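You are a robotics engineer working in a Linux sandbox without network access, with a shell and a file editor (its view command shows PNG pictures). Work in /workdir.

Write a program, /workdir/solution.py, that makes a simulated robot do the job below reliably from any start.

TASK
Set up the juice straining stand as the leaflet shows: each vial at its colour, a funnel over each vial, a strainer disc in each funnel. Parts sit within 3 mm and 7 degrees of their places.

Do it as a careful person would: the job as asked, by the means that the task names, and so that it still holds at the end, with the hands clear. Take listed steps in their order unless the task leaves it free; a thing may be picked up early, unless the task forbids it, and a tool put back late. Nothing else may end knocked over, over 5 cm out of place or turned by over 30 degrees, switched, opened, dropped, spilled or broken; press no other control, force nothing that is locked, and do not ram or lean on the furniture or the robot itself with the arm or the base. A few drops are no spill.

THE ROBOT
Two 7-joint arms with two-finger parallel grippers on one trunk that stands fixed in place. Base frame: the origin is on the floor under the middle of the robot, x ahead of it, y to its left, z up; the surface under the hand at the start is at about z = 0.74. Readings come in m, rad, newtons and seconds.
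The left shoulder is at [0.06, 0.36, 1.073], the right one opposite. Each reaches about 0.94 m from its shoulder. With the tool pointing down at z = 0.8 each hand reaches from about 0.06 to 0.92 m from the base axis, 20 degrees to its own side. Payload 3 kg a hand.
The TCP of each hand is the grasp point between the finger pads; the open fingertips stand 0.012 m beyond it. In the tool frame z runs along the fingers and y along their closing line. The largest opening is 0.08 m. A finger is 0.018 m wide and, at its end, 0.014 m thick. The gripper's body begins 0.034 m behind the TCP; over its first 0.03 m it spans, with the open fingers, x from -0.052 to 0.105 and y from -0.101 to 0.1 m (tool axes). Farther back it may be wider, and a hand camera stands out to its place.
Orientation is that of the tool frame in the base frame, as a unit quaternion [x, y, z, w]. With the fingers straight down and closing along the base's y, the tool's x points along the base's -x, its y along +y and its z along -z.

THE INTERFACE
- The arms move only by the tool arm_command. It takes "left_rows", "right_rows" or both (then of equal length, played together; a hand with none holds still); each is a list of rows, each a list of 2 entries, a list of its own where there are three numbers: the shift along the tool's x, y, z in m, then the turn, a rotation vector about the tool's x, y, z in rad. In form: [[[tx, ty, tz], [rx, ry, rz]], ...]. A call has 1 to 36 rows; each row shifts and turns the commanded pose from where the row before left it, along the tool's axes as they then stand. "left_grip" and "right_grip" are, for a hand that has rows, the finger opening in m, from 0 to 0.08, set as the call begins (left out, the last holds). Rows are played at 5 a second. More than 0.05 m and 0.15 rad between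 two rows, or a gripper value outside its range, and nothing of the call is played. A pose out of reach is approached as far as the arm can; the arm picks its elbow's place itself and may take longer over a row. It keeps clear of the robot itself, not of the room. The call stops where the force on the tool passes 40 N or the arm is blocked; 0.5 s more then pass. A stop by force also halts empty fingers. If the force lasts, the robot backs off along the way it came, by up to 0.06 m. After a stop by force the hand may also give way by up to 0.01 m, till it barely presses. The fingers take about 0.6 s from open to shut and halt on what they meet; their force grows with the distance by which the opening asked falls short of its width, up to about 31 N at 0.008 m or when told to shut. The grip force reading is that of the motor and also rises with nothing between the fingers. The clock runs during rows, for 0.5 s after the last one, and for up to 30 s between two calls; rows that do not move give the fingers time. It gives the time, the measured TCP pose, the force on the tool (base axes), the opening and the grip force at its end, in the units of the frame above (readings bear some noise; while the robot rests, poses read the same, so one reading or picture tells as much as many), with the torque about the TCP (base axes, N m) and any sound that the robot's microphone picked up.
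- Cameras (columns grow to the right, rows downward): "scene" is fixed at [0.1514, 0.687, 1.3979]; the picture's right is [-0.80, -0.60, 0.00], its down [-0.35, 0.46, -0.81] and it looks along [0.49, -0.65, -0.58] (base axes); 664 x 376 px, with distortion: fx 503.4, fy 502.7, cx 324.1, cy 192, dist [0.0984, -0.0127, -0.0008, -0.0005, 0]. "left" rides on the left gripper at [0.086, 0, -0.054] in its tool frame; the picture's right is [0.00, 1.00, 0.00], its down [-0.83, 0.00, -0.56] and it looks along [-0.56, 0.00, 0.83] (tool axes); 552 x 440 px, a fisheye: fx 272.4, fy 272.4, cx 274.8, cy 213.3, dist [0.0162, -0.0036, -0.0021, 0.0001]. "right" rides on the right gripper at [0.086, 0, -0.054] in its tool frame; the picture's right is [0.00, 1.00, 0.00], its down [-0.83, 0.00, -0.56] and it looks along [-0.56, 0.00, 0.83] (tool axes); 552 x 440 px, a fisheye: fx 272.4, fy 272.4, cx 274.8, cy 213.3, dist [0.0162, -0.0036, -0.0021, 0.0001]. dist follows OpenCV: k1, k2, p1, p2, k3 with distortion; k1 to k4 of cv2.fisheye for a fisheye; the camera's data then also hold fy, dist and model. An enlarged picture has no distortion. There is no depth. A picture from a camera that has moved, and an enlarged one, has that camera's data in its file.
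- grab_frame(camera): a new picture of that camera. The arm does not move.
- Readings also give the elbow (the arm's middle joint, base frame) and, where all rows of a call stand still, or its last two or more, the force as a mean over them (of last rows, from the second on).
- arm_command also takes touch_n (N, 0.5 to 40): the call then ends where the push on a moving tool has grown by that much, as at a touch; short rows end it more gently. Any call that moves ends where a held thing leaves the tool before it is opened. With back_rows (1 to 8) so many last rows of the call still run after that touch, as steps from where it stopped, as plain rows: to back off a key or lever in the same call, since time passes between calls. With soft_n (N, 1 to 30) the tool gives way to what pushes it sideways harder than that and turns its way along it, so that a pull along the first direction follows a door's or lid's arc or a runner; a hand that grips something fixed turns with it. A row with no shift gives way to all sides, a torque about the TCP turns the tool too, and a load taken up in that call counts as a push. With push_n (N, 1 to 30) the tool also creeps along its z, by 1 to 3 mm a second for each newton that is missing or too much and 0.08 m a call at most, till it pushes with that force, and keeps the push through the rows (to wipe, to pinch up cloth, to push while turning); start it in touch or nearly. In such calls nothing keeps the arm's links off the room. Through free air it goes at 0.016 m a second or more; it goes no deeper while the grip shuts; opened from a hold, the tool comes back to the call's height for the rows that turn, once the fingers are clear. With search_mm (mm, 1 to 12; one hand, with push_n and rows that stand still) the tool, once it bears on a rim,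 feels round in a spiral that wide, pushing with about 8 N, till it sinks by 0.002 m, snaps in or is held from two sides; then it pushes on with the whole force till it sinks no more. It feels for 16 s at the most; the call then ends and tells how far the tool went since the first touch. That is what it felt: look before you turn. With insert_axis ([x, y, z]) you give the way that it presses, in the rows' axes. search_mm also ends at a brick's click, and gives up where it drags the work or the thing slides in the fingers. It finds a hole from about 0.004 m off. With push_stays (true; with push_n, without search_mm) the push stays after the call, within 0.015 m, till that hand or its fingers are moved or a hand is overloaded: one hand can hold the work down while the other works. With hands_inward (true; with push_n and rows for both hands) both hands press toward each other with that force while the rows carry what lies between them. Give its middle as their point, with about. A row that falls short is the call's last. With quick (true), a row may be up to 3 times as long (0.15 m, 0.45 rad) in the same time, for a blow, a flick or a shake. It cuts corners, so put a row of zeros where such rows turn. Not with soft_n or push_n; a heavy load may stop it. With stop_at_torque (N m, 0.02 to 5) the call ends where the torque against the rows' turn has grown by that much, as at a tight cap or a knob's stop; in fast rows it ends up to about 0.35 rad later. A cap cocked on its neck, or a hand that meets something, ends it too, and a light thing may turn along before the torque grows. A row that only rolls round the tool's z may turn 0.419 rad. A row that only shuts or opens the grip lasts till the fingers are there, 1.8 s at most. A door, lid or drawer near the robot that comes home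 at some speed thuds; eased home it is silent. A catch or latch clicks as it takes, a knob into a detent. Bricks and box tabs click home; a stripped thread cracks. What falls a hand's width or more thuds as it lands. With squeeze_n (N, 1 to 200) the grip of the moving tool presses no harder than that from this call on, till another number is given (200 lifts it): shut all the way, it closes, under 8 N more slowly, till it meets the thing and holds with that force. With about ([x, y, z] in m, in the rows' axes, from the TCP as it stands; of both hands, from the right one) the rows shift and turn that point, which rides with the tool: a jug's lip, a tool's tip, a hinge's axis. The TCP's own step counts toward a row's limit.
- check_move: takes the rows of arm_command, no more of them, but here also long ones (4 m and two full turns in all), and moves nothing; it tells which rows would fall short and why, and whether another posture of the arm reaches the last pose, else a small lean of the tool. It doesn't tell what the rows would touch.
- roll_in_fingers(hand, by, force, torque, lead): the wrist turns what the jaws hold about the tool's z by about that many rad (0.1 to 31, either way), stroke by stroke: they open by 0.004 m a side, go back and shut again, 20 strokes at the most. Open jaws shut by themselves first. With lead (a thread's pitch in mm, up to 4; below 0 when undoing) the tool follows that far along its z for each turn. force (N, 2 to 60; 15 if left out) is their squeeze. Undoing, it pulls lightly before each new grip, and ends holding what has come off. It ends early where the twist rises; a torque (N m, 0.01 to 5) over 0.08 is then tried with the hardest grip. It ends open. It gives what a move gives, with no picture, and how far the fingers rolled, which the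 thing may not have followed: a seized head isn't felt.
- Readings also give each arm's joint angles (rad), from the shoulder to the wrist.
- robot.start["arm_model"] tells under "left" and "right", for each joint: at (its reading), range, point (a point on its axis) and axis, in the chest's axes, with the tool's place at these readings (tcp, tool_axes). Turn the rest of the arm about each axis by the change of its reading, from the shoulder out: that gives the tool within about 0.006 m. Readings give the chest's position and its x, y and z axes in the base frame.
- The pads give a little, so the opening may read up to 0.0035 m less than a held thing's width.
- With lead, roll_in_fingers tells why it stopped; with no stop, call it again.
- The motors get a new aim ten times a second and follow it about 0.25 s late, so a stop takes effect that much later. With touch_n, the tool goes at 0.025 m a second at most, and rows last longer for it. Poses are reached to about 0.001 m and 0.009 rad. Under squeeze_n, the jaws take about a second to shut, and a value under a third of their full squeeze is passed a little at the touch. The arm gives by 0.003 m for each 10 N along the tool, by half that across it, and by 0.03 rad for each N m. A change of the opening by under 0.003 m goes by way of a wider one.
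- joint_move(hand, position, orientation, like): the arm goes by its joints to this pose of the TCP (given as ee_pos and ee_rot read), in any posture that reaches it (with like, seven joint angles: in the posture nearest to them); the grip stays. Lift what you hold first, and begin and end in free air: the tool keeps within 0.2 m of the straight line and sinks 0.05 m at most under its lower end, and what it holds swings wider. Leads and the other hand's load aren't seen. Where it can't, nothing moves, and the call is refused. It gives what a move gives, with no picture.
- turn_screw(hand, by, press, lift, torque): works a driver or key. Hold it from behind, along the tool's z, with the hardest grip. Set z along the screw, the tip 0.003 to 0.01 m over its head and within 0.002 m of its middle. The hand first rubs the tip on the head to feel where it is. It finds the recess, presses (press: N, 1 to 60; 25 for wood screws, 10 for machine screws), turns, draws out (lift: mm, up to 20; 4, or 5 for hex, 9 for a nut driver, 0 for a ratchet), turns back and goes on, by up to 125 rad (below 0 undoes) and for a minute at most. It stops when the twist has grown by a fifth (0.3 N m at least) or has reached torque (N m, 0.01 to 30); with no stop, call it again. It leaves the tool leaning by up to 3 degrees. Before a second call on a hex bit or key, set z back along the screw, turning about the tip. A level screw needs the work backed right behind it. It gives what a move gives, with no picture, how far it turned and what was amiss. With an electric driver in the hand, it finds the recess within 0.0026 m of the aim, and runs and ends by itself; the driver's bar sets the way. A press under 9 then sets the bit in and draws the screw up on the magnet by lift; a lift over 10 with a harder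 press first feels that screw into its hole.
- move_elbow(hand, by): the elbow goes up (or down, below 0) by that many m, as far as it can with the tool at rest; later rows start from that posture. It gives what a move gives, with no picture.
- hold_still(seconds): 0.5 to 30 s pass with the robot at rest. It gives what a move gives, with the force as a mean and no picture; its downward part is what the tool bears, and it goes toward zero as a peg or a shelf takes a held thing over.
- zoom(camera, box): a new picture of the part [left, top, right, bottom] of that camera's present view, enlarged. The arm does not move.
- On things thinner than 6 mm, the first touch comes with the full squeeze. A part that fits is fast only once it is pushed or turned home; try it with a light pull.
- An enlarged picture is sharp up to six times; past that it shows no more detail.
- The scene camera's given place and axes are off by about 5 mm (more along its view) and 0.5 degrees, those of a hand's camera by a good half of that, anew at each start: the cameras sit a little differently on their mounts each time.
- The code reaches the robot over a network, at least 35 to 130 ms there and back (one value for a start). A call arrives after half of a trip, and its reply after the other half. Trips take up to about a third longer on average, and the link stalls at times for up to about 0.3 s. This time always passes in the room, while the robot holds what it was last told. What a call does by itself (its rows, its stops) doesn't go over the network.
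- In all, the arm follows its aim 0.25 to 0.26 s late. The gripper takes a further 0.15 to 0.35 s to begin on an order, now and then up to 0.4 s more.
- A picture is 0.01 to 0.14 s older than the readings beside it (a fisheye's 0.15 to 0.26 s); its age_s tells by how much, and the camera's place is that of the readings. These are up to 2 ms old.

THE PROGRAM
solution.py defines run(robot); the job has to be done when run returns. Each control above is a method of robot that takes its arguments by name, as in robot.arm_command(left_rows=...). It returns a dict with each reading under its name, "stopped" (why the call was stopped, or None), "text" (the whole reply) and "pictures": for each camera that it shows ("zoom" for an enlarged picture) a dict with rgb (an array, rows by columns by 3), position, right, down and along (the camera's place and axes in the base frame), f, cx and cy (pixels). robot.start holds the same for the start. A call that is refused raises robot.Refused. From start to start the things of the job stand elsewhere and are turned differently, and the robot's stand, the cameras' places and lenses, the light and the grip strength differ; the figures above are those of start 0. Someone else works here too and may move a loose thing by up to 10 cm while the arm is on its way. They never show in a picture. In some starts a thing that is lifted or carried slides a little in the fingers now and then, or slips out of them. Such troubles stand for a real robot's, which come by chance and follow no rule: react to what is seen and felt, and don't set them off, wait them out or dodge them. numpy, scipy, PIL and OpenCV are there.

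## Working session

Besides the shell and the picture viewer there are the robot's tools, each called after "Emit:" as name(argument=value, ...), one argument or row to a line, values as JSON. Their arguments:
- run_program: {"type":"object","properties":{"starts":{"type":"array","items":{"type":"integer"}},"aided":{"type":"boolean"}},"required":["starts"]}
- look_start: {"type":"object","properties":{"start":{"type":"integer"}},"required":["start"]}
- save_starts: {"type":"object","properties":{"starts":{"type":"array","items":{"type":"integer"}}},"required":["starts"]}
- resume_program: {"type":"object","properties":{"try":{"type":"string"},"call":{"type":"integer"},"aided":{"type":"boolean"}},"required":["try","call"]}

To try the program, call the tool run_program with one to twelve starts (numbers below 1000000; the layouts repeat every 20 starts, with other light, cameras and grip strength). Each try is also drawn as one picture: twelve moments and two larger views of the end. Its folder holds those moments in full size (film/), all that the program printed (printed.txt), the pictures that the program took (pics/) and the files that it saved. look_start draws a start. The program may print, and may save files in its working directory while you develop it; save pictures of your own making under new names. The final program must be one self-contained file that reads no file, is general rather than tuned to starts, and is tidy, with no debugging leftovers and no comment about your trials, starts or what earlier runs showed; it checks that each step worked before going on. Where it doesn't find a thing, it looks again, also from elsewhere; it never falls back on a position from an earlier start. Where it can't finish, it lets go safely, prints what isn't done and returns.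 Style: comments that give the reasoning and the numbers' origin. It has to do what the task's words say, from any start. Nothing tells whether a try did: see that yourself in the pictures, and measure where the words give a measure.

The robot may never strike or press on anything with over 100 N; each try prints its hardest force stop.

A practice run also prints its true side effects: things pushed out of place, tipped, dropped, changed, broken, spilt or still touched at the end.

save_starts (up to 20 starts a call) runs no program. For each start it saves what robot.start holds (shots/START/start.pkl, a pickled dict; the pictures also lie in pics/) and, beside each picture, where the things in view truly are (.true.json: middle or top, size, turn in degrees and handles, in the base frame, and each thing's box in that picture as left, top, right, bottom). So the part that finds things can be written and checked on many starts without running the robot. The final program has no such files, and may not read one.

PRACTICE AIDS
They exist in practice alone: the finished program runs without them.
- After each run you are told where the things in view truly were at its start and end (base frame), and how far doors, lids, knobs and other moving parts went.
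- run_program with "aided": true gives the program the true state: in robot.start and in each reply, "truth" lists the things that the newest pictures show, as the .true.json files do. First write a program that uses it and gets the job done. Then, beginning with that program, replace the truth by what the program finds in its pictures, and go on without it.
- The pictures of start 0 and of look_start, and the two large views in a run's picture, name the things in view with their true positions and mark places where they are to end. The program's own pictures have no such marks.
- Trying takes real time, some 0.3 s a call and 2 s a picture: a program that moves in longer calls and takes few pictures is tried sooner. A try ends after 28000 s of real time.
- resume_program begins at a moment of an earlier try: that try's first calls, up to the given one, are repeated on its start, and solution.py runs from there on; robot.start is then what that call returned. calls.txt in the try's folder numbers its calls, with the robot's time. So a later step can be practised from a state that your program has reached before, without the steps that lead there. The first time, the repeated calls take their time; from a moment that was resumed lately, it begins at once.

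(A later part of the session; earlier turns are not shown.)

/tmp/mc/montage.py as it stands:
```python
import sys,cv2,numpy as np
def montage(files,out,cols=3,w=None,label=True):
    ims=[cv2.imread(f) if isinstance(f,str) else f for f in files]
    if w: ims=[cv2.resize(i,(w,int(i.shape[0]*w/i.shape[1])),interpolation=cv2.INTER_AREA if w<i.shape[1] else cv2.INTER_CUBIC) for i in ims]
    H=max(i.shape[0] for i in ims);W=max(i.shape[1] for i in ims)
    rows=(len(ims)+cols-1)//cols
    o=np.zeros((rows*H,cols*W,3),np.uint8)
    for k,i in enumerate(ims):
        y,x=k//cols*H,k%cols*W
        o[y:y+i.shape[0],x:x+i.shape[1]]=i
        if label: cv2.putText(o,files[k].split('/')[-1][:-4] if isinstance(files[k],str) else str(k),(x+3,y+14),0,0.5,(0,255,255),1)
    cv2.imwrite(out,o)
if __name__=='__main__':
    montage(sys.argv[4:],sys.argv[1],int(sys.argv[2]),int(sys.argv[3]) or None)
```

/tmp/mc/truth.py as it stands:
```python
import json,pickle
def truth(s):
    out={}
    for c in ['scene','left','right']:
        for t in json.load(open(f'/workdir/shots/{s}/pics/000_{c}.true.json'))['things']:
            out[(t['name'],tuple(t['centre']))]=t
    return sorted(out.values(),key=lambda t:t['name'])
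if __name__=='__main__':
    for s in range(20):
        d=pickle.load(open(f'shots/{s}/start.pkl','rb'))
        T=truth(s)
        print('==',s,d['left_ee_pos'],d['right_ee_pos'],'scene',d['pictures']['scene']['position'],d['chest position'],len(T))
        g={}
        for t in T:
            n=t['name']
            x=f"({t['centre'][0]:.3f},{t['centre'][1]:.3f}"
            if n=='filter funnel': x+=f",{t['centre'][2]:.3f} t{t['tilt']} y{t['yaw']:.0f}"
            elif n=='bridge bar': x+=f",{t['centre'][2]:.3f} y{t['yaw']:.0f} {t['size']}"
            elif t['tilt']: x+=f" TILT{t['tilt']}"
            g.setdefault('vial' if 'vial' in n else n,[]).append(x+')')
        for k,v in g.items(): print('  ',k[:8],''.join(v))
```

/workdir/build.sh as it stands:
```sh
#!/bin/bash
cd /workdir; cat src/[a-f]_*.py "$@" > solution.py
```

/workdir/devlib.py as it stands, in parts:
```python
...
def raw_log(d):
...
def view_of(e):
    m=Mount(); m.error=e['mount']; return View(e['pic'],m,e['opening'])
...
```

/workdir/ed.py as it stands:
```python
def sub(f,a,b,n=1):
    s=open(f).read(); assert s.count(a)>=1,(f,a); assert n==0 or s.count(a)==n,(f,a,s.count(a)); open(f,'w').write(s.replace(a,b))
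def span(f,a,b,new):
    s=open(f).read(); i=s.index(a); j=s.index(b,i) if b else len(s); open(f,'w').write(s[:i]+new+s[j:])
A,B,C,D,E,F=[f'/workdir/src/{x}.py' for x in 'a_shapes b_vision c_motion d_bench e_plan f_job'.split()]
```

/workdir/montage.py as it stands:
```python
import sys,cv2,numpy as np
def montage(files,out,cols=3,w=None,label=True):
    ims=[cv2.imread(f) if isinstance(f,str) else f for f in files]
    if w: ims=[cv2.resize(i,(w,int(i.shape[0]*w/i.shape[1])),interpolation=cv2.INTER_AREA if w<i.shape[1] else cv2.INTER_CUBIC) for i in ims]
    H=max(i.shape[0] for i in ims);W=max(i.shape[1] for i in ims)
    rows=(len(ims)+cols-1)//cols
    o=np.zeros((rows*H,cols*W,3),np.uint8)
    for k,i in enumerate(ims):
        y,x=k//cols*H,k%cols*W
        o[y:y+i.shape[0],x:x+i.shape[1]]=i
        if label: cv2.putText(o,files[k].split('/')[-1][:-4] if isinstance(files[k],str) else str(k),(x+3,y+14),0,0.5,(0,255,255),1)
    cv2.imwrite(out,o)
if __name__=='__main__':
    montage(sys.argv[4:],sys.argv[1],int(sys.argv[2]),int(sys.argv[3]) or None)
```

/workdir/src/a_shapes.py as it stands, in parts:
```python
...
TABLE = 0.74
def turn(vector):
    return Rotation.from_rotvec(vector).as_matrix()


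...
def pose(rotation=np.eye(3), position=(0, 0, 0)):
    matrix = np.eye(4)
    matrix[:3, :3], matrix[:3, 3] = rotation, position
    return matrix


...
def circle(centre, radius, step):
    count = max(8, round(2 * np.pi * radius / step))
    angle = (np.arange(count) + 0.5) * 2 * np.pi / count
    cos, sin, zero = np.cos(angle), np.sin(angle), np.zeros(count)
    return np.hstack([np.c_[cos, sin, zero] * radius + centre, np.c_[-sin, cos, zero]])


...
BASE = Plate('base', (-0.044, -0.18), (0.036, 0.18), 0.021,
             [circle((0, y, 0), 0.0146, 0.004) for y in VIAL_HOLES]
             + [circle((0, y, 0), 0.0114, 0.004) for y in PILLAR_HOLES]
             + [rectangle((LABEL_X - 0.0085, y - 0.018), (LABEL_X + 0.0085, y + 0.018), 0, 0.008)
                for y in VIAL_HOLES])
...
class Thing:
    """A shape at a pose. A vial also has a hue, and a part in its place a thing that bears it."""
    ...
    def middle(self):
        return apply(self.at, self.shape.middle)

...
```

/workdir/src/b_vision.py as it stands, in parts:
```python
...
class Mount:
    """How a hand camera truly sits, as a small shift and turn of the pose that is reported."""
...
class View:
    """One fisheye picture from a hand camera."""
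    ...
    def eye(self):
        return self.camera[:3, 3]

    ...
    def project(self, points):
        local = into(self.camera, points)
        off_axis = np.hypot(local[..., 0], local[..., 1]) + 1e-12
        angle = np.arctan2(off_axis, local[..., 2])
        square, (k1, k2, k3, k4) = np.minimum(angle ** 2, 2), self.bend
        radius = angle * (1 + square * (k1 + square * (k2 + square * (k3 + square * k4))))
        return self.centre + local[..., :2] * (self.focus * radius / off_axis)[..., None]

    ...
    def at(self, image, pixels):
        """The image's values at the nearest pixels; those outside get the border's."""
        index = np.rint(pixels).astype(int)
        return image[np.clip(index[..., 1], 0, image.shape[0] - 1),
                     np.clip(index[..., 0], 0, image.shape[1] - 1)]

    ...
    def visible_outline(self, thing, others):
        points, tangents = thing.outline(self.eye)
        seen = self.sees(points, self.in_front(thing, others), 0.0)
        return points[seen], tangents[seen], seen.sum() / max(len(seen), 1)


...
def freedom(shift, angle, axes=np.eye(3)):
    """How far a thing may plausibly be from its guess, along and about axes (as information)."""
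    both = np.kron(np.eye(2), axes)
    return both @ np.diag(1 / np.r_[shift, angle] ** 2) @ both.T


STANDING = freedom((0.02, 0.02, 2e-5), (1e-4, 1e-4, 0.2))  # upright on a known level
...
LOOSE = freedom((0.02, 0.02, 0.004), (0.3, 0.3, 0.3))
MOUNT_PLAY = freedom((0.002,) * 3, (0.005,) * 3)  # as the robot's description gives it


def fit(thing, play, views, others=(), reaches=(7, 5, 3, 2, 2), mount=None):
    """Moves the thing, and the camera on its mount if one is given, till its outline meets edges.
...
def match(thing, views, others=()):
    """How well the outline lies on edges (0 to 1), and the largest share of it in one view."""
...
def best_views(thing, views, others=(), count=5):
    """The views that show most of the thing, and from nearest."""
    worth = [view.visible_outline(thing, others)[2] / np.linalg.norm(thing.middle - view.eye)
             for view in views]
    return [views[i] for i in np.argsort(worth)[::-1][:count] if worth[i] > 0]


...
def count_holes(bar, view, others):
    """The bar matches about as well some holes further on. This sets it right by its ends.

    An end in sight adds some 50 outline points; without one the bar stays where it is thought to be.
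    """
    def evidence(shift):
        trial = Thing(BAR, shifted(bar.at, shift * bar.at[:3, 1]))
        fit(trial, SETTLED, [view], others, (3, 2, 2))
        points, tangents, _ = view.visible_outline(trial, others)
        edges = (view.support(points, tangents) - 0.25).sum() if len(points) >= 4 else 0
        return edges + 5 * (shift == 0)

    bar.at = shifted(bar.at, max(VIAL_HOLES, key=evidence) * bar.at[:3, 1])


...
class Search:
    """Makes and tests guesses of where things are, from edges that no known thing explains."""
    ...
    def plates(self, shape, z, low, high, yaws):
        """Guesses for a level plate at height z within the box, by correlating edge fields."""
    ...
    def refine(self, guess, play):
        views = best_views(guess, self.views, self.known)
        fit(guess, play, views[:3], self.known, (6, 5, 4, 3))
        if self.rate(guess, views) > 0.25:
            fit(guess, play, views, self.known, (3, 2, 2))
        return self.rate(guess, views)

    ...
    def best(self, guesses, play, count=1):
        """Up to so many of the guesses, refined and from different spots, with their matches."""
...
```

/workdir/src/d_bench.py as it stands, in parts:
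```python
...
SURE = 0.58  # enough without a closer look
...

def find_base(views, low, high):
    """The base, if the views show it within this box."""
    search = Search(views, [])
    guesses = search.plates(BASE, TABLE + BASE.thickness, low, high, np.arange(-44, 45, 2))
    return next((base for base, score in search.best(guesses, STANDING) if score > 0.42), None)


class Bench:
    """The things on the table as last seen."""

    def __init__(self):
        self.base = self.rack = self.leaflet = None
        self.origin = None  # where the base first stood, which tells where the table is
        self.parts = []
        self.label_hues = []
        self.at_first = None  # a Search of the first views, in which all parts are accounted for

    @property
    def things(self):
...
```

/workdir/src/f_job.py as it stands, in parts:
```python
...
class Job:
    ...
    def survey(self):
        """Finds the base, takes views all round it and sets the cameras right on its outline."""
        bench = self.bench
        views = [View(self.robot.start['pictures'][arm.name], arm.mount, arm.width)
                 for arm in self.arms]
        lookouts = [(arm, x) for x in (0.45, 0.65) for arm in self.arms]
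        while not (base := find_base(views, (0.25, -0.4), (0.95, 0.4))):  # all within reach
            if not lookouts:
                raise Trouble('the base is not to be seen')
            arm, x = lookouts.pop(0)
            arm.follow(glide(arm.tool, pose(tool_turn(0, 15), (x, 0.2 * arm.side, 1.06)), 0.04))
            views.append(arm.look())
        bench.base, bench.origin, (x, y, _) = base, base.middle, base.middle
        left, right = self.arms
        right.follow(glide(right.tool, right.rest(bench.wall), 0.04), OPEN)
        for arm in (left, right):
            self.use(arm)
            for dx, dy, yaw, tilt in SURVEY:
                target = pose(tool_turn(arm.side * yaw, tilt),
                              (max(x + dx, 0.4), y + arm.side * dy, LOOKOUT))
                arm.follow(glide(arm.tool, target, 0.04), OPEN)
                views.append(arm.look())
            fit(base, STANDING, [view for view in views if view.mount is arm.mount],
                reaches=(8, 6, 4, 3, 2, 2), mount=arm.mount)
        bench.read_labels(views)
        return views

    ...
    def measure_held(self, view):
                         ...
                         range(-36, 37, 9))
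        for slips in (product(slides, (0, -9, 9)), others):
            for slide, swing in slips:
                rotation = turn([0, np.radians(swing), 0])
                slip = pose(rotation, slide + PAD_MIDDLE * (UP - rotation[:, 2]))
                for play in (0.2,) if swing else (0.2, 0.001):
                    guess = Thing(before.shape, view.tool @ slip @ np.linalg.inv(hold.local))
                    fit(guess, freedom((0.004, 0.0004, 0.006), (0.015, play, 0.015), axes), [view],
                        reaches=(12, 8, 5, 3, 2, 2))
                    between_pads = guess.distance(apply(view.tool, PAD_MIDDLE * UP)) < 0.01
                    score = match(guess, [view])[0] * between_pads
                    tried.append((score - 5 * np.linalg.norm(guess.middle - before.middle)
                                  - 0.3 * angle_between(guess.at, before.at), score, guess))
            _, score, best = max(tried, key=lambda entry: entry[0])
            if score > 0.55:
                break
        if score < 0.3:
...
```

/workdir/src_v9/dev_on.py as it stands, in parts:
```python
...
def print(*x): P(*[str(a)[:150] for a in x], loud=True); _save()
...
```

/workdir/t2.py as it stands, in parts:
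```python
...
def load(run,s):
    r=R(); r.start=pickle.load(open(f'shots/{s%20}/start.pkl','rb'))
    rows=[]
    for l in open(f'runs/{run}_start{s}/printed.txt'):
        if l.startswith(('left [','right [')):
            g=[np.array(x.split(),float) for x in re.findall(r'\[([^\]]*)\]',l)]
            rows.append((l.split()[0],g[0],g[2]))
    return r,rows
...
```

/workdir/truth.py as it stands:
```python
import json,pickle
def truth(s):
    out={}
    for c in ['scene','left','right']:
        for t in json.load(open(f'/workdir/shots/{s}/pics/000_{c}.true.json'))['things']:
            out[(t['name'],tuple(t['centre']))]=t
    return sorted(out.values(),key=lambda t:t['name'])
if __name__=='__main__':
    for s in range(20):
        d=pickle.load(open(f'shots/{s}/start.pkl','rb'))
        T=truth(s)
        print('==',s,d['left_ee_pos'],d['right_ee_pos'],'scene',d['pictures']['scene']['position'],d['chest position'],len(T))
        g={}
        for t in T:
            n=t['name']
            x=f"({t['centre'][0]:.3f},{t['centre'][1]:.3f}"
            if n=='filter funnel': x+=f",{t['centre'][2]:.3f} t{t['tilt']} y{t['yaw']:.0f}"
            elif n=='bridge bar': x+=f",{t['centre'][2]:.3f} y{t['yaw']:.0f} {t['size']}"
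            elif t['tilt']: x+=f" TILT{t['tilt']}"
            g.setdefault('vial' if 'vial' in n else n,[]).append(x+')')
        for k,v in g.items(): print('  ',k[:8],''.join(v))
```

Emit:
run_program(
  starts=[200,201,202,203,205,208,213,217],
)

```text
start 200: the program ran to its end; ended at 611 s after 339 calls; force stops 0; side effects: none; picture: runs/026_start200/film.png
truly, at the start (base frame, m): pillar middle [0.596, 0.239, 0.786], turned -103.0 degrees; pillar middle [0.653, 0.388, 0.786], turned -118.0 degrees; bridge bar middle [0.842, 0.195, 0.746], turned -89.0 degrees; red vial middle [0.72, 0.383, 0.771], turned -176.0 degrees; filter funnel middle [0.713, -0.162, 0.761], turned 13.0 degrees; strainer disc middle [0.603, -0.134, 0.762], turned -91.0 degrees; yellow vial middle [0.696, 0.309, 0.771], turned -106.0 degrees; filter funnel middle [0.71, -0.27, 0.778], turned -90.0 degrees; strainer disc middle [0.539, -0.138, 0.762], turned -89.0 degrees; green vial middle [0.757, 0.45, 0.771], turned -66.0 degrees; filter funnel middle [0.74, -0.38, 0.768], turned 29.0 degrees; strainer disc middle [0.657, -0.44, 0.762], turned -2.0 degrees; blue vial middle [0.647, 0.261, 0.771], turned -93.0 degrees; filter funnel middle [0.77, -0.242, 0.778], turned -90.0 degrees; strainer disc middle [0.618, -0.205, 0.762], turned -41.0 degrees; purple vial middle [0.925, 0.346, 0.771], turned 89.0 degrees
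truly, at the end (base frame, m): pillar middle [0.709, 0.208, 0.794], turned -103.0 degrees; pillar middle [0.709, -0.108, 0.794], turned -117.0 degrees; bridge bar middle [0.709, 0.05, 0.83], turned -90.0 degrees; red vial middle [0.71, 0.163, 0.779], turned -176.0 degrees; filter funnel middle [0.709, -0.325, 0.778], turned 13.0 degrees; strainer disc middle [0.603, -0.134, 0.762], turned -91.0 degrees; yellow vial middle [0.71, 0.106, 0.779], turned -48.0 degrees; filter funnel middle [0.71, -0.27, 0.778], turned -90.0 degrees; strainer disc middle [0.539, -0.138, 0.762], turned -89.0 degrees; green vial middle [0.71, 0.05, 0.779], turned -66.0 degrees; filter funnel middle [0.74, -0.38, 0.768], turned 29.0 degrees; strainer disc middle [0.657, -0.44, 0.762], turned -2.0 degrees; blue vial middle [0.71, -0.006, 0.779], turned -92.0 degrees; filter funnel middle [0.77, -0.242, 0.778], turned -90.0 degrees; strainer disc middle [0.618, -0.205, 0.762], turned -41.0 degrees; purple vial middle [0.708, -0.062, 0.779], turned 29.0 degrees
83 identify funnel [ 0.712 -0.162  0.762] lean 49 hd 93 -> funnel [ 0.712 -0.161  0.762] lean 47 hd 93 0.78 [12, 13, 14] 4s
122 aside funnel [ 0.712 -0.161  0.762] lean 47 hd 93 -> funnel [ 0.709 -0.325  0.778] lean 0 hd -16 True
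143 Taking stock: the left hand did not arrive: stopped in row 8 (left hand): the held thing left the tool; the commanded pose is now the measured one.
192 identify vial [0.717 0.276 0.753] lean 89 hd -55 -> vial [0.717 0.276 0.753] lean 91 hd 124 0.77 [22, 23, 24] 2s
192 flipped vial [0.717 0.276 0.754] lean 89 hd -56
239 aside vial [0.717 0.276 0.754] lean 89 hd -56 -> vial [0.57  0.497 0.754] lean 89 hd 60 True
258 Taking stock: the left hand did not arrive: stopped in row 8 (left hand): the held thing left the tool; the commanded pose is now the measured one.
308 identify vial [0.568 0.497 0.754] lean 90 hd 56 -> vial [0.568 0.497 0.754] lean 90 hd -124 0.87 [34, 35, 36] 1s
308 flipped vial [0.568 0.497 0.754] lean 90 hd 56
563 SLIDE 77
580 count 73 -56 grip at -80
583 count 75 0 grip at -79
606 end real 538

start 201: the program ran to its end; ended at 11 s after 8 calls; force stops 0; side effects: none; picture: runs/026_start201/film.png
truly, at the start (base frame, m): pillar middle [0.359, 0.229, 0.786], turned -104.0 degrees; pillar middle [0.263, 0.326, 0.786], turned -76.0 degrees; bridge bar middle [0.268, -0.011, 0.746], turned -95.0 degrees; red vial middle [0.412, 0.353, 0.771], turned 89.0 degrees; filter funnel middle [0.41, -0.264, 0.778], turned -90.0 degrees; strainer disc middle [0.352, -0.231, 0.762], turned -120.0 degrees; yellow vial middle [0.47, 0.25, 0.771], turned -77.0 degrees; filter funnel middle [0.41, -0.32, 0.778], turned -90.0 degrees; strainer disc middle [0.306, -0.309, 0.762], turned -77.0 degrees; green vial middle [0.465, 0.41, 0.771], turned 145.0 degrees; filter funnel middle [0.392, -0.427, 0.768], turned 117.0 degrees; strainer disc middle [0.327, -0.394, 0.762], turned -97.0 degrees; blue vial middle [0.424, 0.282, 0.771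], turned 93.0 degrees; filter funnel middle [0.597, -0.335, 0.768], turned 9.0 degrees; strainer disc middle [0.246, -0.308, 0.762], turned -75.0 degrees; purple vial middle [0.553, 0.27, 0.771], turned 105.0 degrees
truly, at the end (base frame, m): pillar middle [0.359, 0.229, 0.786], turned -104.0 degrees; pillar middle [0.263, 0.326, 0.786], turned -76.0 degrees; bridge bar middle [0.268, -0.011, 0.746], turned -95.0 degrees; red vial middle [0.412, 0.353, 0.771], turned 89.0 degrees; filter funnel middle [0.41, -0.264, 0.778], turned -90.0 degrees; strainer disc middle [0.352, -0.231, 0.762], turned -120.0 degrees; yellow vial middle [0.47, 0.25, 0.771], turned -77.0 degrees; filter funnel middle [0.41, -0.32, 0.778], turned -90.0 degrees; strainer disc middle [0.306, -0.309, 0.762], turned -77.0 degrees; green vial middle [0.465, 0.41, 0.771], turned 145.0 degrees; filter funnel middle [0.392, -0.427, 0.768], turned 117.0 degrees; strainer disc middle [0.327, -0.394, 0.762], turned -97.0 degrees; blue vial middle [0.424, 0.282, 0.771], turned 93.0 degrees; filter funnel middle [0.597, -0.335, 0.768], turned 9.0 degrees; strainer disc middle [0.246, -0.308, 0.762], turned -75.0 degrees; purple vial middle [0.553, 0.27, 0.771], turned 105.0 degrees
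11 Stopped: the base is not to be seen.
11 Not done: 5 x vial.
11 Not done: 2 x pillar.
11 Not done: 1 x bar.
11 Not done: 5 x funnel.
11 Not done: 5 x disc.
11 end real 20

start 202: the program ran to its end; ended at 371 s after 226 calls; force stops 0; side effects: none; picture: runs/026_start202/film.png
truly, at the start (base frame, m): pillar middle [0.449, 0.362, 0.786], turned -105.0 degrees; pillar middle [0.434, 0.413, 0.786], turned -96.0 degrees; bridge bar middle [0.437, 0.133, 0.746], turned -87.0 degrees; red vial middle [0.547, 0.448, 0.771], turned -78.0 degrees; filter funnel middle [0.56, -0.164, 0.778], turned -90.0 degrees; strainer disc middle [0.455, -0.106, 0.762], turned -96.0 degrees; yellow vial middle [0.708, 0.304, 0.771], turned 132.0 degrees; filter funnel middle [0.56, -0.22, 0.778], turned -90.0 degrees; strainer disc middle [0.505, -0.119, 0.762], turned -90.0 degrees; green vial middle [0.535, 0.508, 0.771], turned -84.0 degrees; filter funnel middle [0.55, -0.349, 0.758], turned -101.0 degrees; strainer disc middle [0.511, -0.413, 0.762], turned 110.0 degrees; blue vial middle [0.559, 0.323, 0.771], turned 37.0 degrees; filter funnel middle [0.705, -0.231, 0.768], turned 70.0 degrees; strainer disc middle [0.392, -0.116, 0.762], turned 31.0 degrees; purple vial middle [0.73, 0.44, 0.771], turned -95.0 degrees
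truly, at the end (base frame, m): pillar middle [0.559, -0.058, 0.794], turned -104.0 degrees; pillar middle [0.559, 0.258, 0.794], turned -96.0 degrees; bridge bar middle [0.559, 0.101, 0.83], turned -90.0 degrees; red vial middle [0.558, 0.213, 0.779], turned -78.0 degrees; filter funnel middle [0.56, -0.164, 0.778], turned -90.0 degrees; strainer disc middle [0.455, -0.106, 0.762], turned -96.0 degrees; yellow vial middle [0.559, 0.156, 0.779], turned 130.0 degrees; filter funnel middle [0.56, -0.22, 0.778], turned -90.0 degrees; strainer disc middle [0.505, -0.119, 0.762], turned -90.0 degrees; green vial middle [0.558, 0.1, 0.779], turned -85.0 degrees; filter funnel middle [0.55, -0.349, 0.758], turned -101.0 degrees; strainer disc middle [0.511, -0.413, 0.762], turned 110.0 degrees; blue vial middle [0.558, 0.044, 0.779], turned 38.0 degrees; filter funnel middle [0.705, -0.231, 0.768], turned 70.0 degrees; strainer disc middle [0.392, -0.116, 0.762], turned 31.0 degrees; purple vial middle [0.558, -0.011, 0.779], turned -95.0 degrees
73 identify funnel [ 0.55  -0.349  0.757] lean 57 hd -95 -> funnel [ 0.55  -0.348  0.758] lean 58 hd -96 0.77 [12, 13, 14] 2s
326 SLIDE 108
342 count 49 -112 grip at -109
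346 count 51 0 grip at -109
366 end real 349

start 203: the program ran to its end; ended at 395 s after 222 calls; force stops 0; side effects: none; picture: runs/026_start203/film.png
truly, at the start (base frame, m): pillar middle [0.507, 0.237, 0.786], turned -59.0 degrees; pillar middle [0.529, 0.342, 0.786], turned -63.0 degrees; bridge bar middle [0.485, 0.002, 0.746], turned 77.0 degrees; red vial middle [0.5, 0.292, 0.771], turned -33.0 degrees; filter funnel middle [0.61, -0.264, 0.778], turned -90.0 degrees; strainer disc middle [0.501, -0.207, 0.762], turned 94.0 degrees; yellow vial middle [0.65, 0.234, 0.771], turned 18.0 degrees; filter funnel middle [0.61, -0.32, 0.778], turned -90.0 degrees; strainer disc middle [0.529, -0.27, 0.762], turned -112.0 degrees; green vial middle [0.593, 0.371, 0.771], turned 56.0 degrees; filter funnel middle [0.653, -0.471, 0.761], turned -160.0 degrees; strainer disc middle [0.471, -0.49, 0.762], turned 158.0 degrees; blue vial middle [0.651, 0.311, 0.771], turned 133.0 degrees; filter funnel middle [0.67, -0.292, 0.778], turned -90.0 degrees; strainer disc middle [0.522, -0.329, 0.762], turned -74.0 degrees; purple vial middle [0.78, 0.298, 0.771], turned -112.0 degrees
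truly, at the end (base frame, m): pillar middle [0.609, 0.158, 0.794], turned -58.0 degrees; pillar middle [0.609, -0.158, 0.794], turned -63.0 degrees; bridge bar middle [0.609, 0.001, 0.83], turned 90.0 degrees; red vial middle [0.609, 0.111, 0.779], turned -48.0 degrees; filter funnel middle [0.61, -0.264, 0.778], turned -90.0 degrees; strainer disc middle [0.501, -0.207, 0.762], turned 94.0 degrees; yellow vial middle [0.608, 0.056, 0.779], turned 18.0 degrees; filter funnel middle [0.61, -0.32, 0.778], turned -90.0 degrees; strainer disc middle [0.529, -0.27, 0.762], turned -112.0 degrees; green vial middle [0.609, 0.0, 0.779], turned 41.0 degrees; filter funnel middle [0.653, -0.471, 0.761], turned -160.0 degrees; strainer disc middle [0.471, -0.49, 0.762], turned 158.0 degrees; blue vial middle [0.608, -0.056, 0.779], turned 133.0 degrees; filter funnel middle [0.67, -0.292, 0.778], turned -90.0 degrees; strainer disc middle [0.522, -0.329, 0.762], turned -74.0 degrees; purple vial middle [0.609, -0.111, 0.779], turned -112.0 degrees
77 identify funnel [ 0.653 -0.472  0.761] lean 88 hd -70 -> funnel [ 0.652 -0.472  0.762] lean 90 hd -70 0.69 [12, 13, 14] 2s
347 SLIDE -42
363 count 49 56 grip at 57
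366 count 51 0 grip at 57
390 end real 358

start 205: the program ran to its end; ended at 348 s after 214 calls; force stops 0; side effects: none; picture: runs/026_start205/film.png
truly, at the start (base frame, m): pillar middle [0.46, 0.305, 0.786], turned -96.0 degrees; pillar middle [0.39, 0.342, 0.786], turned -96.0 degrees; bridge bar middle [0.422, 0.084, 0.746], turned 77.0 degrees; red vial middle [0.67, 0.411, 0.771], turned 157.0 degrees; filter funnel middle [0.56, -0.214, 0.778], turned -90.0 degrees; strainer disc middle [0.456, -0.134, 0.762], turned -56.0 degrees; yellow vial middle [0.639, 0.25, 0.771], turned 61.0 degrees; filter funnel middle [0.56, -0.27, 0.778], turned -90.0 degrees; strainer disc middle [0.481, -0.228, 0.762], turned 138.0 degrees; green vial middle [0.499, 0.359, 0.771], turned 73.0 degrees; filter funnel middle [0.613, -0.384, 0.768], turned 42.0 degrees; strainer disc middle [0.501, -0.301, 0.762], turned -67.0 degrees; blue vial middle [0.575, 0.279, 0.771], turned -59.0 degrees; filter funnel middle [0.709, -0.16, 0.768], turned -78.0 degrees; strainer disc middle [0.399, -0.202, 0.762], turned 136.0 degrees; purple vial middle [0.706, 0.244, 0.771], turned 35.0 degrees
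truly, at the end (base frame, m): pillar middle [0.559, -0.108, 0.794], turned -96.0 degrees; pillar middle [0.559, 0.208, 0.794], turned -98.0 degrees; bridge bar middle [0.559, 0.049, 0.83], turned 90.0 degrees; red vial middle [0.558, 0.162, 0.779], turned 157.0 degrees; filter funnel middle [0.56, -0.214, 0.778], turned -90.0 degrees; strainer disc middle [0.456, -0.134, 0.762], turned -56.0 degrees; yellow vial middle [0.558, 0.106, 0.779], turned 61.0 degrees; filter funnel middle [0.56, -0.27, 0.778], turned -90.0 degrees; strainer disc middle [0.481, -0.228, 0.762], turned 138.0 degrees; green vial middle [0.558, 0.049, 0.779], turned 72.0 degrees; filter funnel middle [0.613, -0.384, 0.768], turned 42.0 degrees; strainer disc middle [0.501, -0.301, 0.762], turned -67.0 degrees; blue vial middle [0.558, -0.007, 0.779], turned -59.0 degrees; filter funnel middle [0.709, -0.16, 0.768], turned -78.0 degrees; strainer disc middle [0.399, -0.202, 0.762], turned 136.0 degrees; purple vial middle [0.559, -0.062, 0.779], turned 49.0 degrees
295 SLIDE -75
311 count 46 112 grip at 75
314 count 48 0 grip at 74
343 end real 334

start 208: the program ran to its end; ended at 375 s after 224 calls; force stops 0; side effects: none; picture: runs/026_start208/film.png
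truly, at the start (base frame, m): pillar middle [0.401, 0.282, 0.786], turned -63.0 degrees; pillar middle [0.451, 0.405, 0.786], turned -61.0 degrees; bridge bar middle [0.443, 0.054, 0.746], turned -99.0 degrees; red vial middle [0.619, 0.292, 0.771], turned -7.0 degrees; filter funnel middle [0.56, -0.214, 0.778], turned -90.0 degrees; strainer disc middle [0.489, -0.182, 0.762], turned -65.0 degrees; yellow vial middle [0.607, 0.343, 0.771], turned 8.0 degrees; filter funnel middle [0.56, -0.27, 0.778], turned -90.0 degrees; strainer disc middle [0.447, -0.278, 0.762], turned -152.0 degrees; green vial middle [0.683, 0.421, 0.771], turned 44.0 degrees; filter funnel middle [0.619, -0.435, 0.768], turned 50.0 degrees; strainer disc middle [0.446, -0.38, 0.762], turned -31.0 degrees; blue vial middle [0.479, 0.323, 0.771], turned -15.0 degrees; filter funnel middle [0.684, -0.245, 0.768], turned -108.0 degrees; strainer disc middle [0.426, -0.159, 0.762], turned 29.0 degrees; purple vial middle [0.664, 0.23, 0.771], turned 156.0 degrees
truly, at the end (base frame, m): pillar middle [0.559, 0.208, 0.794], turned -63.0 degrees; pillar middle [0.559, -0.108, 0.794], turned -61.0 degrees; bridge bar middle [0.558, 0.05, 0.83], turned -90.0 degrees; red vial middle [0.559, 0.162, 0.779], turned -6.0 degrees; filter funnel middle [0.56, -0.214, 0.778], turned -90.0 degrees; strainer disc middle [0.489, -0.182, 0.762], turned -65.0 degrees; yellow vial middle [0.56, 0.105, 0.779], turned -7.0 degrees; filter funnel middle [0.56, -0.27, 0.778], turned -90.0 degrees; strainer disc middle [0.447, -0.278, 0.762], turned -152.0 degrees; green vial middle [0.559, 0.049, 0.779], turned 43.0 degrees; filter funnel middle [0.619, -0.435, 0.768], turned 50.0 degrees; strainer disc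 middle [0.446, -0.38, 0.762], turned -31.0 degrees; blue vial middle [0.559, -0.006, 0.779], turned -35.0 degrees; filter funnel middle [0.684, -0.245, 0.768], turned -108.0 degrees; strainer disc middle [0.426, -0.159, 0.762], turned 29.0 degrees; purple vial middle [0.559, -0.062, 0.779], turned 157.0 degrees
76 identify vial [0.478 0.324 0.77 ] lean 1 hd 68 -> vial [0.478 0.324 0.772] lean 1 hd 38 0.66 [12, 13, 14] 7s
326 SLIDE -42
342 count 49 56 grip at 72
344 count 51 0 grip at 71
369 end real 347

start 213: the program ran to its end; ended at 561 s after 297 calls; force stops 0; side effects: none; picture: runs/026_start213/film.png
truly, at the start (base frame, m): pillar middle [0.572, 0.217, 0.786], turned -73.0 degrees; pillar middle [0.498, 0.354, 0.786], turned -98.0 degrees; bridge bar middle [0.77, 0.162, 0.746], turned -92.0 degrees; red vial middle [0.624, 0.385, 0.771], turned -157.0 degrees; filter funnel middle [0.656, -0.162, 0.761], turned 6.0 degrees; strainer disc middle [0.549, -0.085, 0.762], turned 96.0 degrees; yellow vial middle [0.689, 0.28, 0.771], turned -117.0 degrees; filter funnel middle [0.66, -0.27, 0.778], turned -90.0 degrees; strainer disc middle [0.518, -0.145, 0.762], turned -98.0 degrees; green vial middle [0.678, 0.567, 0.771], turned 33.0 degrees; filter funnel middle [0.706, -0.407, 0.768], turned 92.0 degrees; strainer disc middle [0.604, -0.363, 0.762], turned 37.0 degrees; blue vial middle [0.514, 0.283, 0.771], turned 143.0 degrees; filter funnel middle [0.773, -0.205, 0.757], turned -88.0 degrees; strainer disc middle [0.542, -0.234, 0.762], turned -86.0 degrees; purple vial middle [0.678, 0.344, 0.771], turned -178.0 degrees
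truly, at the end (base frame, m): pillar middle [0.659, 0.208, 0.794], turned -73.0 degrees; pillar middle [0.659, -0.108, 0.794], turned -101.0 degrees; bridge bar middle [0.659, 0.05, 0.83], turned -90.0 degrees; red vial middle [0.659, 0.162, 0.779], turned -164.0 degrees; filter funnel middle [0.66, -0.214, 0.778], turned 17.0 degrees; strainer disc middle [0.549, -0.085, 0.762], turned 96.0 degrees; yellow vial middle [0.659, 0.105, 0.779], turned -117.0 degrees; filter funnel middle [0.66, -0.27, 0.778], turned -90.0 degrees; strainer disc middle [0.518, -0.145, 0.762], turned -98.0 degrees; green vial middle [0.659, 0.049, 0.779], turned 32.0 degrees; filter funnel middle [0.706, -0.407, 0.768], turned 92.0 degrees; strainer disc middle [0.604, -0.363, 0.762], turned 37.0 degrees; blue vial middle [0.66, -0.007, 0.779], turned 127.0 degrees; filter funnel middle [0.773, -0.205, 0.757], turned -88.0 degrees; strainer disc middle [0.542, -0.234, 0.762], turned -86.0 degrees; purple vial middle [0.658, -0.063, 0.779], turned -178.0 degrees
83 identify funnel [ 0.656 -0.163  0.762] lean 49 hd 86 -> funnel [ 0.656 -0.163  0.761] lean 48 hd 85 0.80 [12, 13, 14] 4s
104 identify funnel [ 0.773 -0.205  0.758] lean 59 hd 2 -> funnel [ 0.773 -0.205  0.757] lean 60 hd 2 0.75 [15, 16, 17] 3s
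104 aside bar [0.771 0.161 0.752] lean 0 hd 38 -> bar [0.771 0.161 0.752] lean 0 hd 38 False
142 aside funnel [ 0.656 -0.163  0.762] lean 48 hd 85 -> funnel [ 0.66  -0.214  0.778] lean 0 hd -10 True
165 Taking stock: the left hand did not arrive: stopped in row 14 (left hand): the held thing left the tool; the commanded pose is now the measured one.
213 identify vial [0.636 0.246 0.756] lean 83 hd -105 -> vial [0.641 0.246 0.766] lean 121 hd 86 0.82 [25, 26, 27] 3s
213 flipped vial [0.641 0.246 0.768] lean 59 hd -94
233 Taking stock: the fingers do not hold the vial.
456 aside bar [0.771 0.161 0.752] lean 0 hd -26 -> bar [0.771 0.161 0.752] lean 0 hd -26 False
509 push bar [0.771 0.161 0.752] lean 0 hd -26 True
509 SLIDE 71
525 count 66 56 grip at 88
528 count 68 0 grip at 88
554 end real 491

start 217: the program ran to its end; ended at 358 s after 226 calls; force stops 0; side effects: none; picture: runs/026_start217/film.png
truly, at the start (base frame, m): pillar middle [0.441, 0.277, 0.786], turned -116.0 degrees; pillar middle [0.489, 0.233, 0.786], turned -89.0 degrees; bridge bar middle [0.458, 0.03, 0.746], turned -92.0 degrees; red vial middle [0.526, 0.348, 0.771], turned -86.0 degrees; filter funnel middle [0.56, -0.214, 0.778], turned -90.0 degrees; strainer disc middle [0.426, -0.217, 0.762], turned -106.0 degrees; yellow vial middle [0.677, 0.211, 0.771], turned 59.0 degrees; filter funnel middle [0.56, -0.27, 0.778], turned -90.0 degrees; strainer disc middle [0.496, -0.254, 0.762], turned -117.0 degrees; green vial middle [0.452, 0.366, 0.771], turned 153.0 degrees; filter funnel middle [0.56, -0.326, 0.778], turned -90.0 degrees; strainer disc middle [0.474, -0.341, 0.762], turned -101.0 degrees; blue vial middle [0.585, 0.342, 0.771], turned -74.0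 degrees; filter funnel middle [0.673, -0.14, 0.768], turned -123.0 degrees; strainer disc middle [0.37, -0.07, 0.762], turned 48.0 degrees; purple vial middle [0.669, 0.275, 0.771], turned 104.0 degrees
truly, at the end (base frame, m): pillar middle [0.559, 0.208, 0.794], turned -116.0 degrees; pillar middle [0.559, -0.108, 0.794], turned -89.0 degrees; bridge bar middle [0.559, 0.051, 0.83], turned -90.0 degrees; red vial middle [0.558, 0.161, 0.779], turned -86.0 degrees; filter funnel middle [0.56, -0.214, 0.778], turned -90.0 degrees; strainer disc middle [0.426, -0.217, 0.762], turned -106.0 degrees; yellow vial middle [0.559, 0.105, 0.779], turned 60.0 degrees; filter funnel middle [0.56, -0.27, 0.778], turned -90.0 degrees; strainer disc middle [0.496, -0.254, 0.762], turned -117.0 degrees; green vial middle [0.558, 0.049, 0.779], turned 152.0 degrees; filter funnel middle [0.56, -0.326, 0.778], turned -90.0 degrees; strainer disc middle [0.474, -0.341, 0.762], turned -101.0 degrees; blue vial middle [0.558, -0.006, 0.779], turned -75.0 degrees; filter funnel middle [0.673, -0.14, 0.768], turned -123.0 degrees; strainer disc middle [0.37, -0.07, 0.762], turned 48.0 degrees; purple vial middle [0.558, -0.063, 0.779], turned 104.0 degrees
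67 count 14 0 grip at 2
78 aside bar [0.458 0.03  0.752] lean 0 hd -90 -> bar [0.433 0.03  0.752] lean 0 hd 84 True
310 SLIDE -21
325 count 50 0 grip at 20
327 count 52 0 grip at 21
352 end real 340
```

```bash
cd /workdir; ./build.sh; export OMP_NUM_THREADS=1 OPENBLAS_NUM_THREADS=1; cat > t79.py <<'EOF'
from devlib import *
L=raw_log('026_start201'); V=[view_of(e) for e in L]
for n in range(2,len(V)+1):
    S=Search(V[:n],[]); G=S.plates(BASE,TABLE+BASE.thickness,(0.25,-0.4),(0.95,0.4),np.arange(-44,45,2))
    print(n,[(g.middle[:2].round(3).tolist(),round(np.degrees(np.arctan2(g.at[1,0],g.at[0,0])))) for g in G])
    print('   ',[(g.middle.round(3),round(s,2)) for g,s in S.best(G,STANDING)])
    t=Thing(BASE,pose(position=(.409,0,.761))); print('   true',S.refine(t,STANDING),t.middle,[np.round(match(t,[v]),2) for v in V[:n]])
ims=[]
for e,v in zip(L,V):
    im=np.ascontiguousarray(e['pic']['rgb'][...,::-1]); p,_,_=v.visible_outline(t,[])
    for x,y in v.project(p): cv2.circle(im,(int(round(x)),int(round(y))),0,(0,255,255),-1)
    ims.append(im)
cv2.imwrite('view/a.png',np.vstack([np.hstack(ims[:3]),np.hstack(ims[3:6])]))
EOF
python t79.py
```

```text
2 [([0.41, -0.0], -2), ([0.413, 0.002], 0), ([0.41, 0.002], -4), ([0.413, 0.005], 2)]
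    [(array([0.414, 0.002, 0.761]), np.float64(0.32))]
   true 0.30682097539543185 [0.41  0.001 0.761] [array([0.25, 1.  ]), array([0.42, 0.9 ])]
3 [([0.413, 0.005], 0), ([0.41, 0.002], -2), ([0.413, 0.005], 2), ([0.41, 0.002], -4)]
    [(array([0.412, 0.007, 0.761]), np.float64(0.3))]
   true 0.2893350106279309 [0.41  0.002 0.761] [array([0.22, 1.  ]), array([0.45, 0.9 ]), array([0.27, 1.  ])]
4 [([0.41, 0.002], 0), ([0.41, 0.002], -2), ([0.41, 0.005], 2), ([0.41, 0.002], -4)]
    [(array([0.408, 0.002, 0.761]), np.float64(0.34))]
   true 0.3718196657691094 [0.407 0.002 0.761] [array([0.12, 1.  ]), array([0.71, 0.89]), array([0.2, 1. ]), array([0.7, 1. ])]
5 [([0.41, 0.002], -2), ([0.41, 0.002], 0), ([0.41, 0.005], 2), ([0.41, 0.002], -4)]
    [(array([0.408, 0.002, 0.761]), np.float64(0.3))]
   true 0.3378092497221134 [0.407 0.002 0.761] [array([0.13, 1.  ]), array([0.68, 0.89]), array([0.2, 1. ]), array([0.7, 1. ]), array([0.12, 0.7 ])]
6 [([0.41, 0.002], 0), ([0.41, 0.002], -2), ([0.41, 0.005], 2), ([0.41, 0.002], -4)]
    [(array([0.408, 0.002, 0.761]), np.float64(0.3))]
   true 0.3378092497221134 [0.407 0.002 0.761] [array([0.13, 1.  ]), array([0.68, 0.89]), array([0.2, 1. ]), array([0.7, 1. ]), array([0.12, 0.7 ]), array([0.82, 0.67])]
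```

View /workdir/view/a.png

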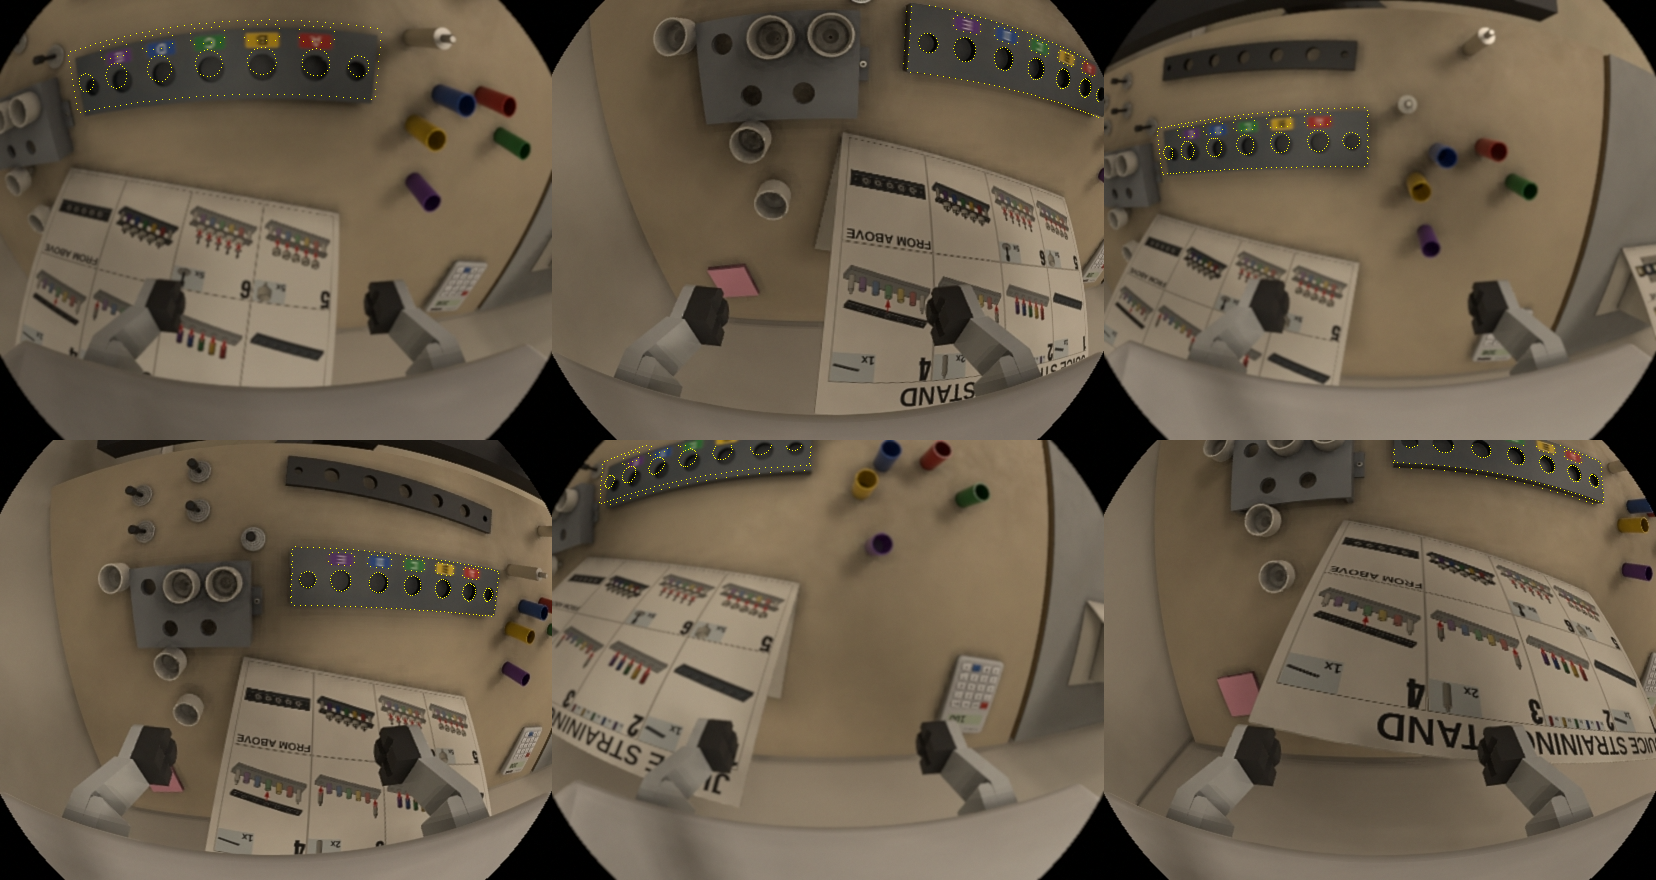

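```bash
cd /workdir; export OMP_NUM_THREADS=1 OPENBLAS_NUM_THREADS=1; cat > t80.py <<'EOF'
from devlib import *
runs=sorted(os.path.basename(d) for d in glob.glob('runs/0[12]*') if os.path.exists(d+'/log.pkl'))
seen={}; 
for d in runs:
    s=int(d.split('start')[1])
    if s in seen or int(d[:3])<12: continue
    f=open(f'runs/{d}/log.pkl','rb'); L=[]
    try:
        while 1:
            L.append(pickle.load(f))
            if len(L)>14 and all(any(e['cam']==c and not np.allclose(e['mount'],np.eye(4)) for e in L) for c in (0,1)): break
    except Exception: pass
    if not L or isinstance(L[0],list): continue
    m={e['cam']:e['mount'] for e in L}
    n=next((i for i,e in enumerate(L) if e['hues']),None)
    if n is None or any(np.allclose(x,np.eye(4)) for x in m.values()): continue
    seen[s]=(L[:n],m,L[n]['things'][0][1])
pickle.dump(seen,open('/tmp/surveys.pkl','wb'))
E=np.array([np.r_[m[c][:3,3]*1e3,Rotation.from_matrix(m[c][:3,:3]).as_rotvec()*1e3] for _,m,_ in seen.values() for c in (0,1)])
print(len(seen),'views',np.bincount([len(l) for l,_,_ in seen.values()])[12:],[s for s,(l,_,_) in seen.items() if len(l)>12]); print('mean',E.mean(0),'std',E.std(0),'max',np.abs(E).max(0))
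L=raw_log('026_start201')
for c in (0,1):
    m=Mount(); V=[View(e['pic'],m,e['opening']) for e in L if e['cam']==c]; t=Thing(BASE,pose(position=(.409,0,.761)))
    fit(t,freedom((1e-4,)*3,(1e-4,)*3),V,reaches=(12,8,8,6,4,3,2,2),mount=m); print(m.error[:3,3]*1e3,Rotation.from_matrix(m.error[:3,:3]).as_rotvec()*1e3,match(t,V))
EOF
python t80.py
```

```text
53 views [52  1] [165]
mean [ 0.477  0.122 -0.365 -0.27  -0.815  0.349] std [1.875 1.831 3.375 3.25  3.043 2.996] max [ 7.266  5.921  8.895 11.013  9.841  6.797]
[  0.977   1.666 -11.059] [ 2.757 -8.332 -5.954] (np.float64(0.8587482908639906), np.float64(1.0))
[0.2   2.647 2.704] [ 3.654 -3.747 -1.427] (np.float64(0.8486577381968224), np.float64(1.0))
```

```bash
cd /workdir; export OMP_NUM_THREADS=1 OPENBLAS_NUM_THREADS=1; cat > e22.py <<'EOF'
from ed import *
span(D,"def find_base(views, low, high):","class Bench:",'''def find_base(views, low, high):
    """The base, if the views show it within this box.

    Till they are set right the cameras may disagree by 0.01 m, so each view is asked by itself.
    """
    search = Search(views, [])
    for base in search.plates(BASE, TABLE + BASE.thickness, low, high, np.arange(-44, 45, 2)):
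        for view in best_views(base, views):
            trial = copy(base)
            fit(trial, LOOSE, [view], reaches=WIDE)
            score, share = match(trial, [view])
            if score > SURE and share > 0.6:
                search.refine(base, STANDING)
                return base
    return None


''')
sub(B,"""MOUNT_PLAY = freedom((0.002,) * 3, (0.005,) * 3)  # as the robot's description gives it
""","""MOUNT_PLAY = freedom((0.002, 0.002, 0.004), (0.005,) * 3)  # as the robot's description gives it
WIDE = (12, 8, 5, 3, 2, 2)  # reaches in pixels for a guess that may be 0.01 m off
""")
sub(F,"reaches=(12, 8, 5, 3, 2, 2))","reaches=WIDE)")
sub(F,"reaches=(8, 6, 4, 3, 2, 2), mount=arm.mount)","reaches=WIDE, mount=arm.mount)")
sub(B,"An end in sight adds some 50 outline points; without one the bar stays where it is thought to be.","An end in sight has some 50 outline points; it takes 5 of them to overrule the present count.")
EOF
python e22.py; ./build.sh; cat > t81.py <<'EOF'
from devlib import *
S=pickle.load(open('/tmp/surveys.pkl','rb')); k=float(sys.argv[1]); rng=np.random.default_rng(int(sys.argv[2])); out=[]
variants={'old':[(8,6,4,3,2,2)],'wide':[WIDE],'wide2':[WIDE*2],'w16':[(16,12,8,8,5,3,2,2)]}
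for s,(L,m,base_at) in S.items():
    M=[Mount(),Mount()]; V=[View(e['pic'],M[e['cam']],e['opening']) for e in L]; true=[v.reported@m[e['cam']] for v,e in zip(V,L)]
    for rep in range(2):
        err=[pose(turn(rng.normal(0,.003*k,3)),rng.normal(0,np.array([.0018,.0018,.0036])*k)) for _ in M]
        for v,e,t in zip(V,L,true): v.reported=t@np.linalg.inv(err[e['cam']])
        for x in M: x.error=np.eye(4)
        b=find_base(V[:len(V)-10],(0.25,-0.4),(0.95,0.4))
        if not b: print(s,'not found',[x[:3,3]*1e3 for x in err]); continue
        row=[np.linalg.norm(b.middle-base_at[:3,3])*1e3]
        for name,(r,) in variants.items():
            c=copy(b); sc=[]
            for x in M:
                x.error=np.eye(4); W=[v for v in V if v.mount is x]; fit(c,STANDING,W,reaches=r,mount=x); sc.append(match(c,W)[0])
            row+=[max(np.linalg.norm(v.eye-t[:3,3]) for v,t in zip(V,true))*1e3,min(sc)]
        out.append(row)
out=np.array(out); print(len(out),'guess off max',out[:,0].max())
for i,name in enumerate(variants): print(name,'eye err',np.sort(out[:,1+2*i])[::-1][:6],'median',np.median(out[:,1+2*i]),'score',np.sort(out[:,2+2*i])[:6])
EOF
(python t81.py 2 1 > /tmp/a.txt &  python t81.py 3 2 > /tmp/b.txt; wait); cat /tmp/a.txt /tmp/b.txt
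```

```text
106 guess off max 15.95812573058349
old eye err [17.833 16.617 15.196  9.316  9.067  8.782] median 0.2930836509214775 score [0.341 0.343 0.347 0.352 0.362 0.372]
wide eye err [7.654 6.928 5.688 4.665 0.751 0.734] median 0.2767131327617788 score [0.395 0.456 0.509 0.691 0.798 0.798]
wide2 eye err [0.726 0.622 0.62  0.561 0.554 0.551] median 0.27818592451343344 score [0.798 0.799 0.826 0.827 0.83  0.83 ]
w16 eye err [7.573 0.723 0.621 0.618 0.573 0.558] median 0.27850459780977205 score [0.691 0.798 0.798 0.826 0.826 0.83 ]
106 guess off max 24.457167077046254
old eye err [26.888 24.879 24.385 22.443 21.363 21.177] median 2.1581711280267766 score [0.147 0.152 0.155 0.156 0.169 0.174]
wide eye err [25.211 22.361 20.451 20.337 20.317 20.237] median 0.5439291884359099 score [0.16  0.16  0.175 0.182 0.184 0.193]
wide2 eye err [22.561 22.405 22.38  22.309 21.088 20.159] median 0.4649430935147656 score [0.191 0.216 0.236 0.244 0.272 0.286]
w16 eye err [22.619 22.47  20.958 19.793 19.675 19.147] median 0.46179238100004116 score [0.215 0.238 0.264 0.271 0.295 0.323]
```

```bash
cd /workdir; export OMP_NUM_THREADS=1 OPENBLAS_NUM_THREADS=1; sed -i "s/^variants=.*/variants={'w3':[WIDE*3],'a':[(24,16)*2+WIDE*2],'b':[(30,24,20,16,16)+WIDE*2],'c':[(20,)*4+WIDE*2]}/" t81.py
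(python t81.py 2 3 > /tmp/a.txt &  python t81.py 3 2 > /tmp/b.txt; wait); cat /tmp/a.txt /tmp/b.txt
```

```text
106 guess off max 16.207296142558658
w3 eye err [0.643 0.631 0.606 0.592 0.556 0.534] median 0.28413551814909105 score [0.797 0.797 0.824 0.825 0.83  0.83 ]
a eye err [0.648 0.611 0.602 0.596 0.553 0.535] median 0.28527107075979935 score [0.796 0.798 0.825 0.825 0.83  0.83 ]
b eye err [0.639 0.605 0.599 0.595 0.549 0.544] median 0.28584777369023995 score [0.796 0.797 0.825 0.826 0.83  0.83 ]
c eye err [0.629 0.613 0.607 0.604 0.542 0.519] median 0.2910583797549502 score [0.796 0.796 0.824 0.825 0.83  0.83 ]
106 guess off max 24.457167077046254
w3 eye err [23.387 22.738 22.58  22.438 21.759 20.965] median 0.44674552110453053 score [0.254 0.272 0.295 0.3   0.313 0.314]
a eye err [18.587  0.827  0.81   0.786  0.737  0.711] median 0.39654549853004656 score [0.615 0.797 0.798 0.825 0.826 0.83 ]
b eye err [0.822 0.809 0.772 0.736 0.718 0.676] median 0.3916365892799425 score [0.797 0.798 0.825 0.826 0.83  0.831]
c eye err [18.627  0.829  0.822  0.786  0.742  0.714] median 0.4013324083881797 score [0.616 0.797 0.798 0.824 0.826 0.83 ]
```

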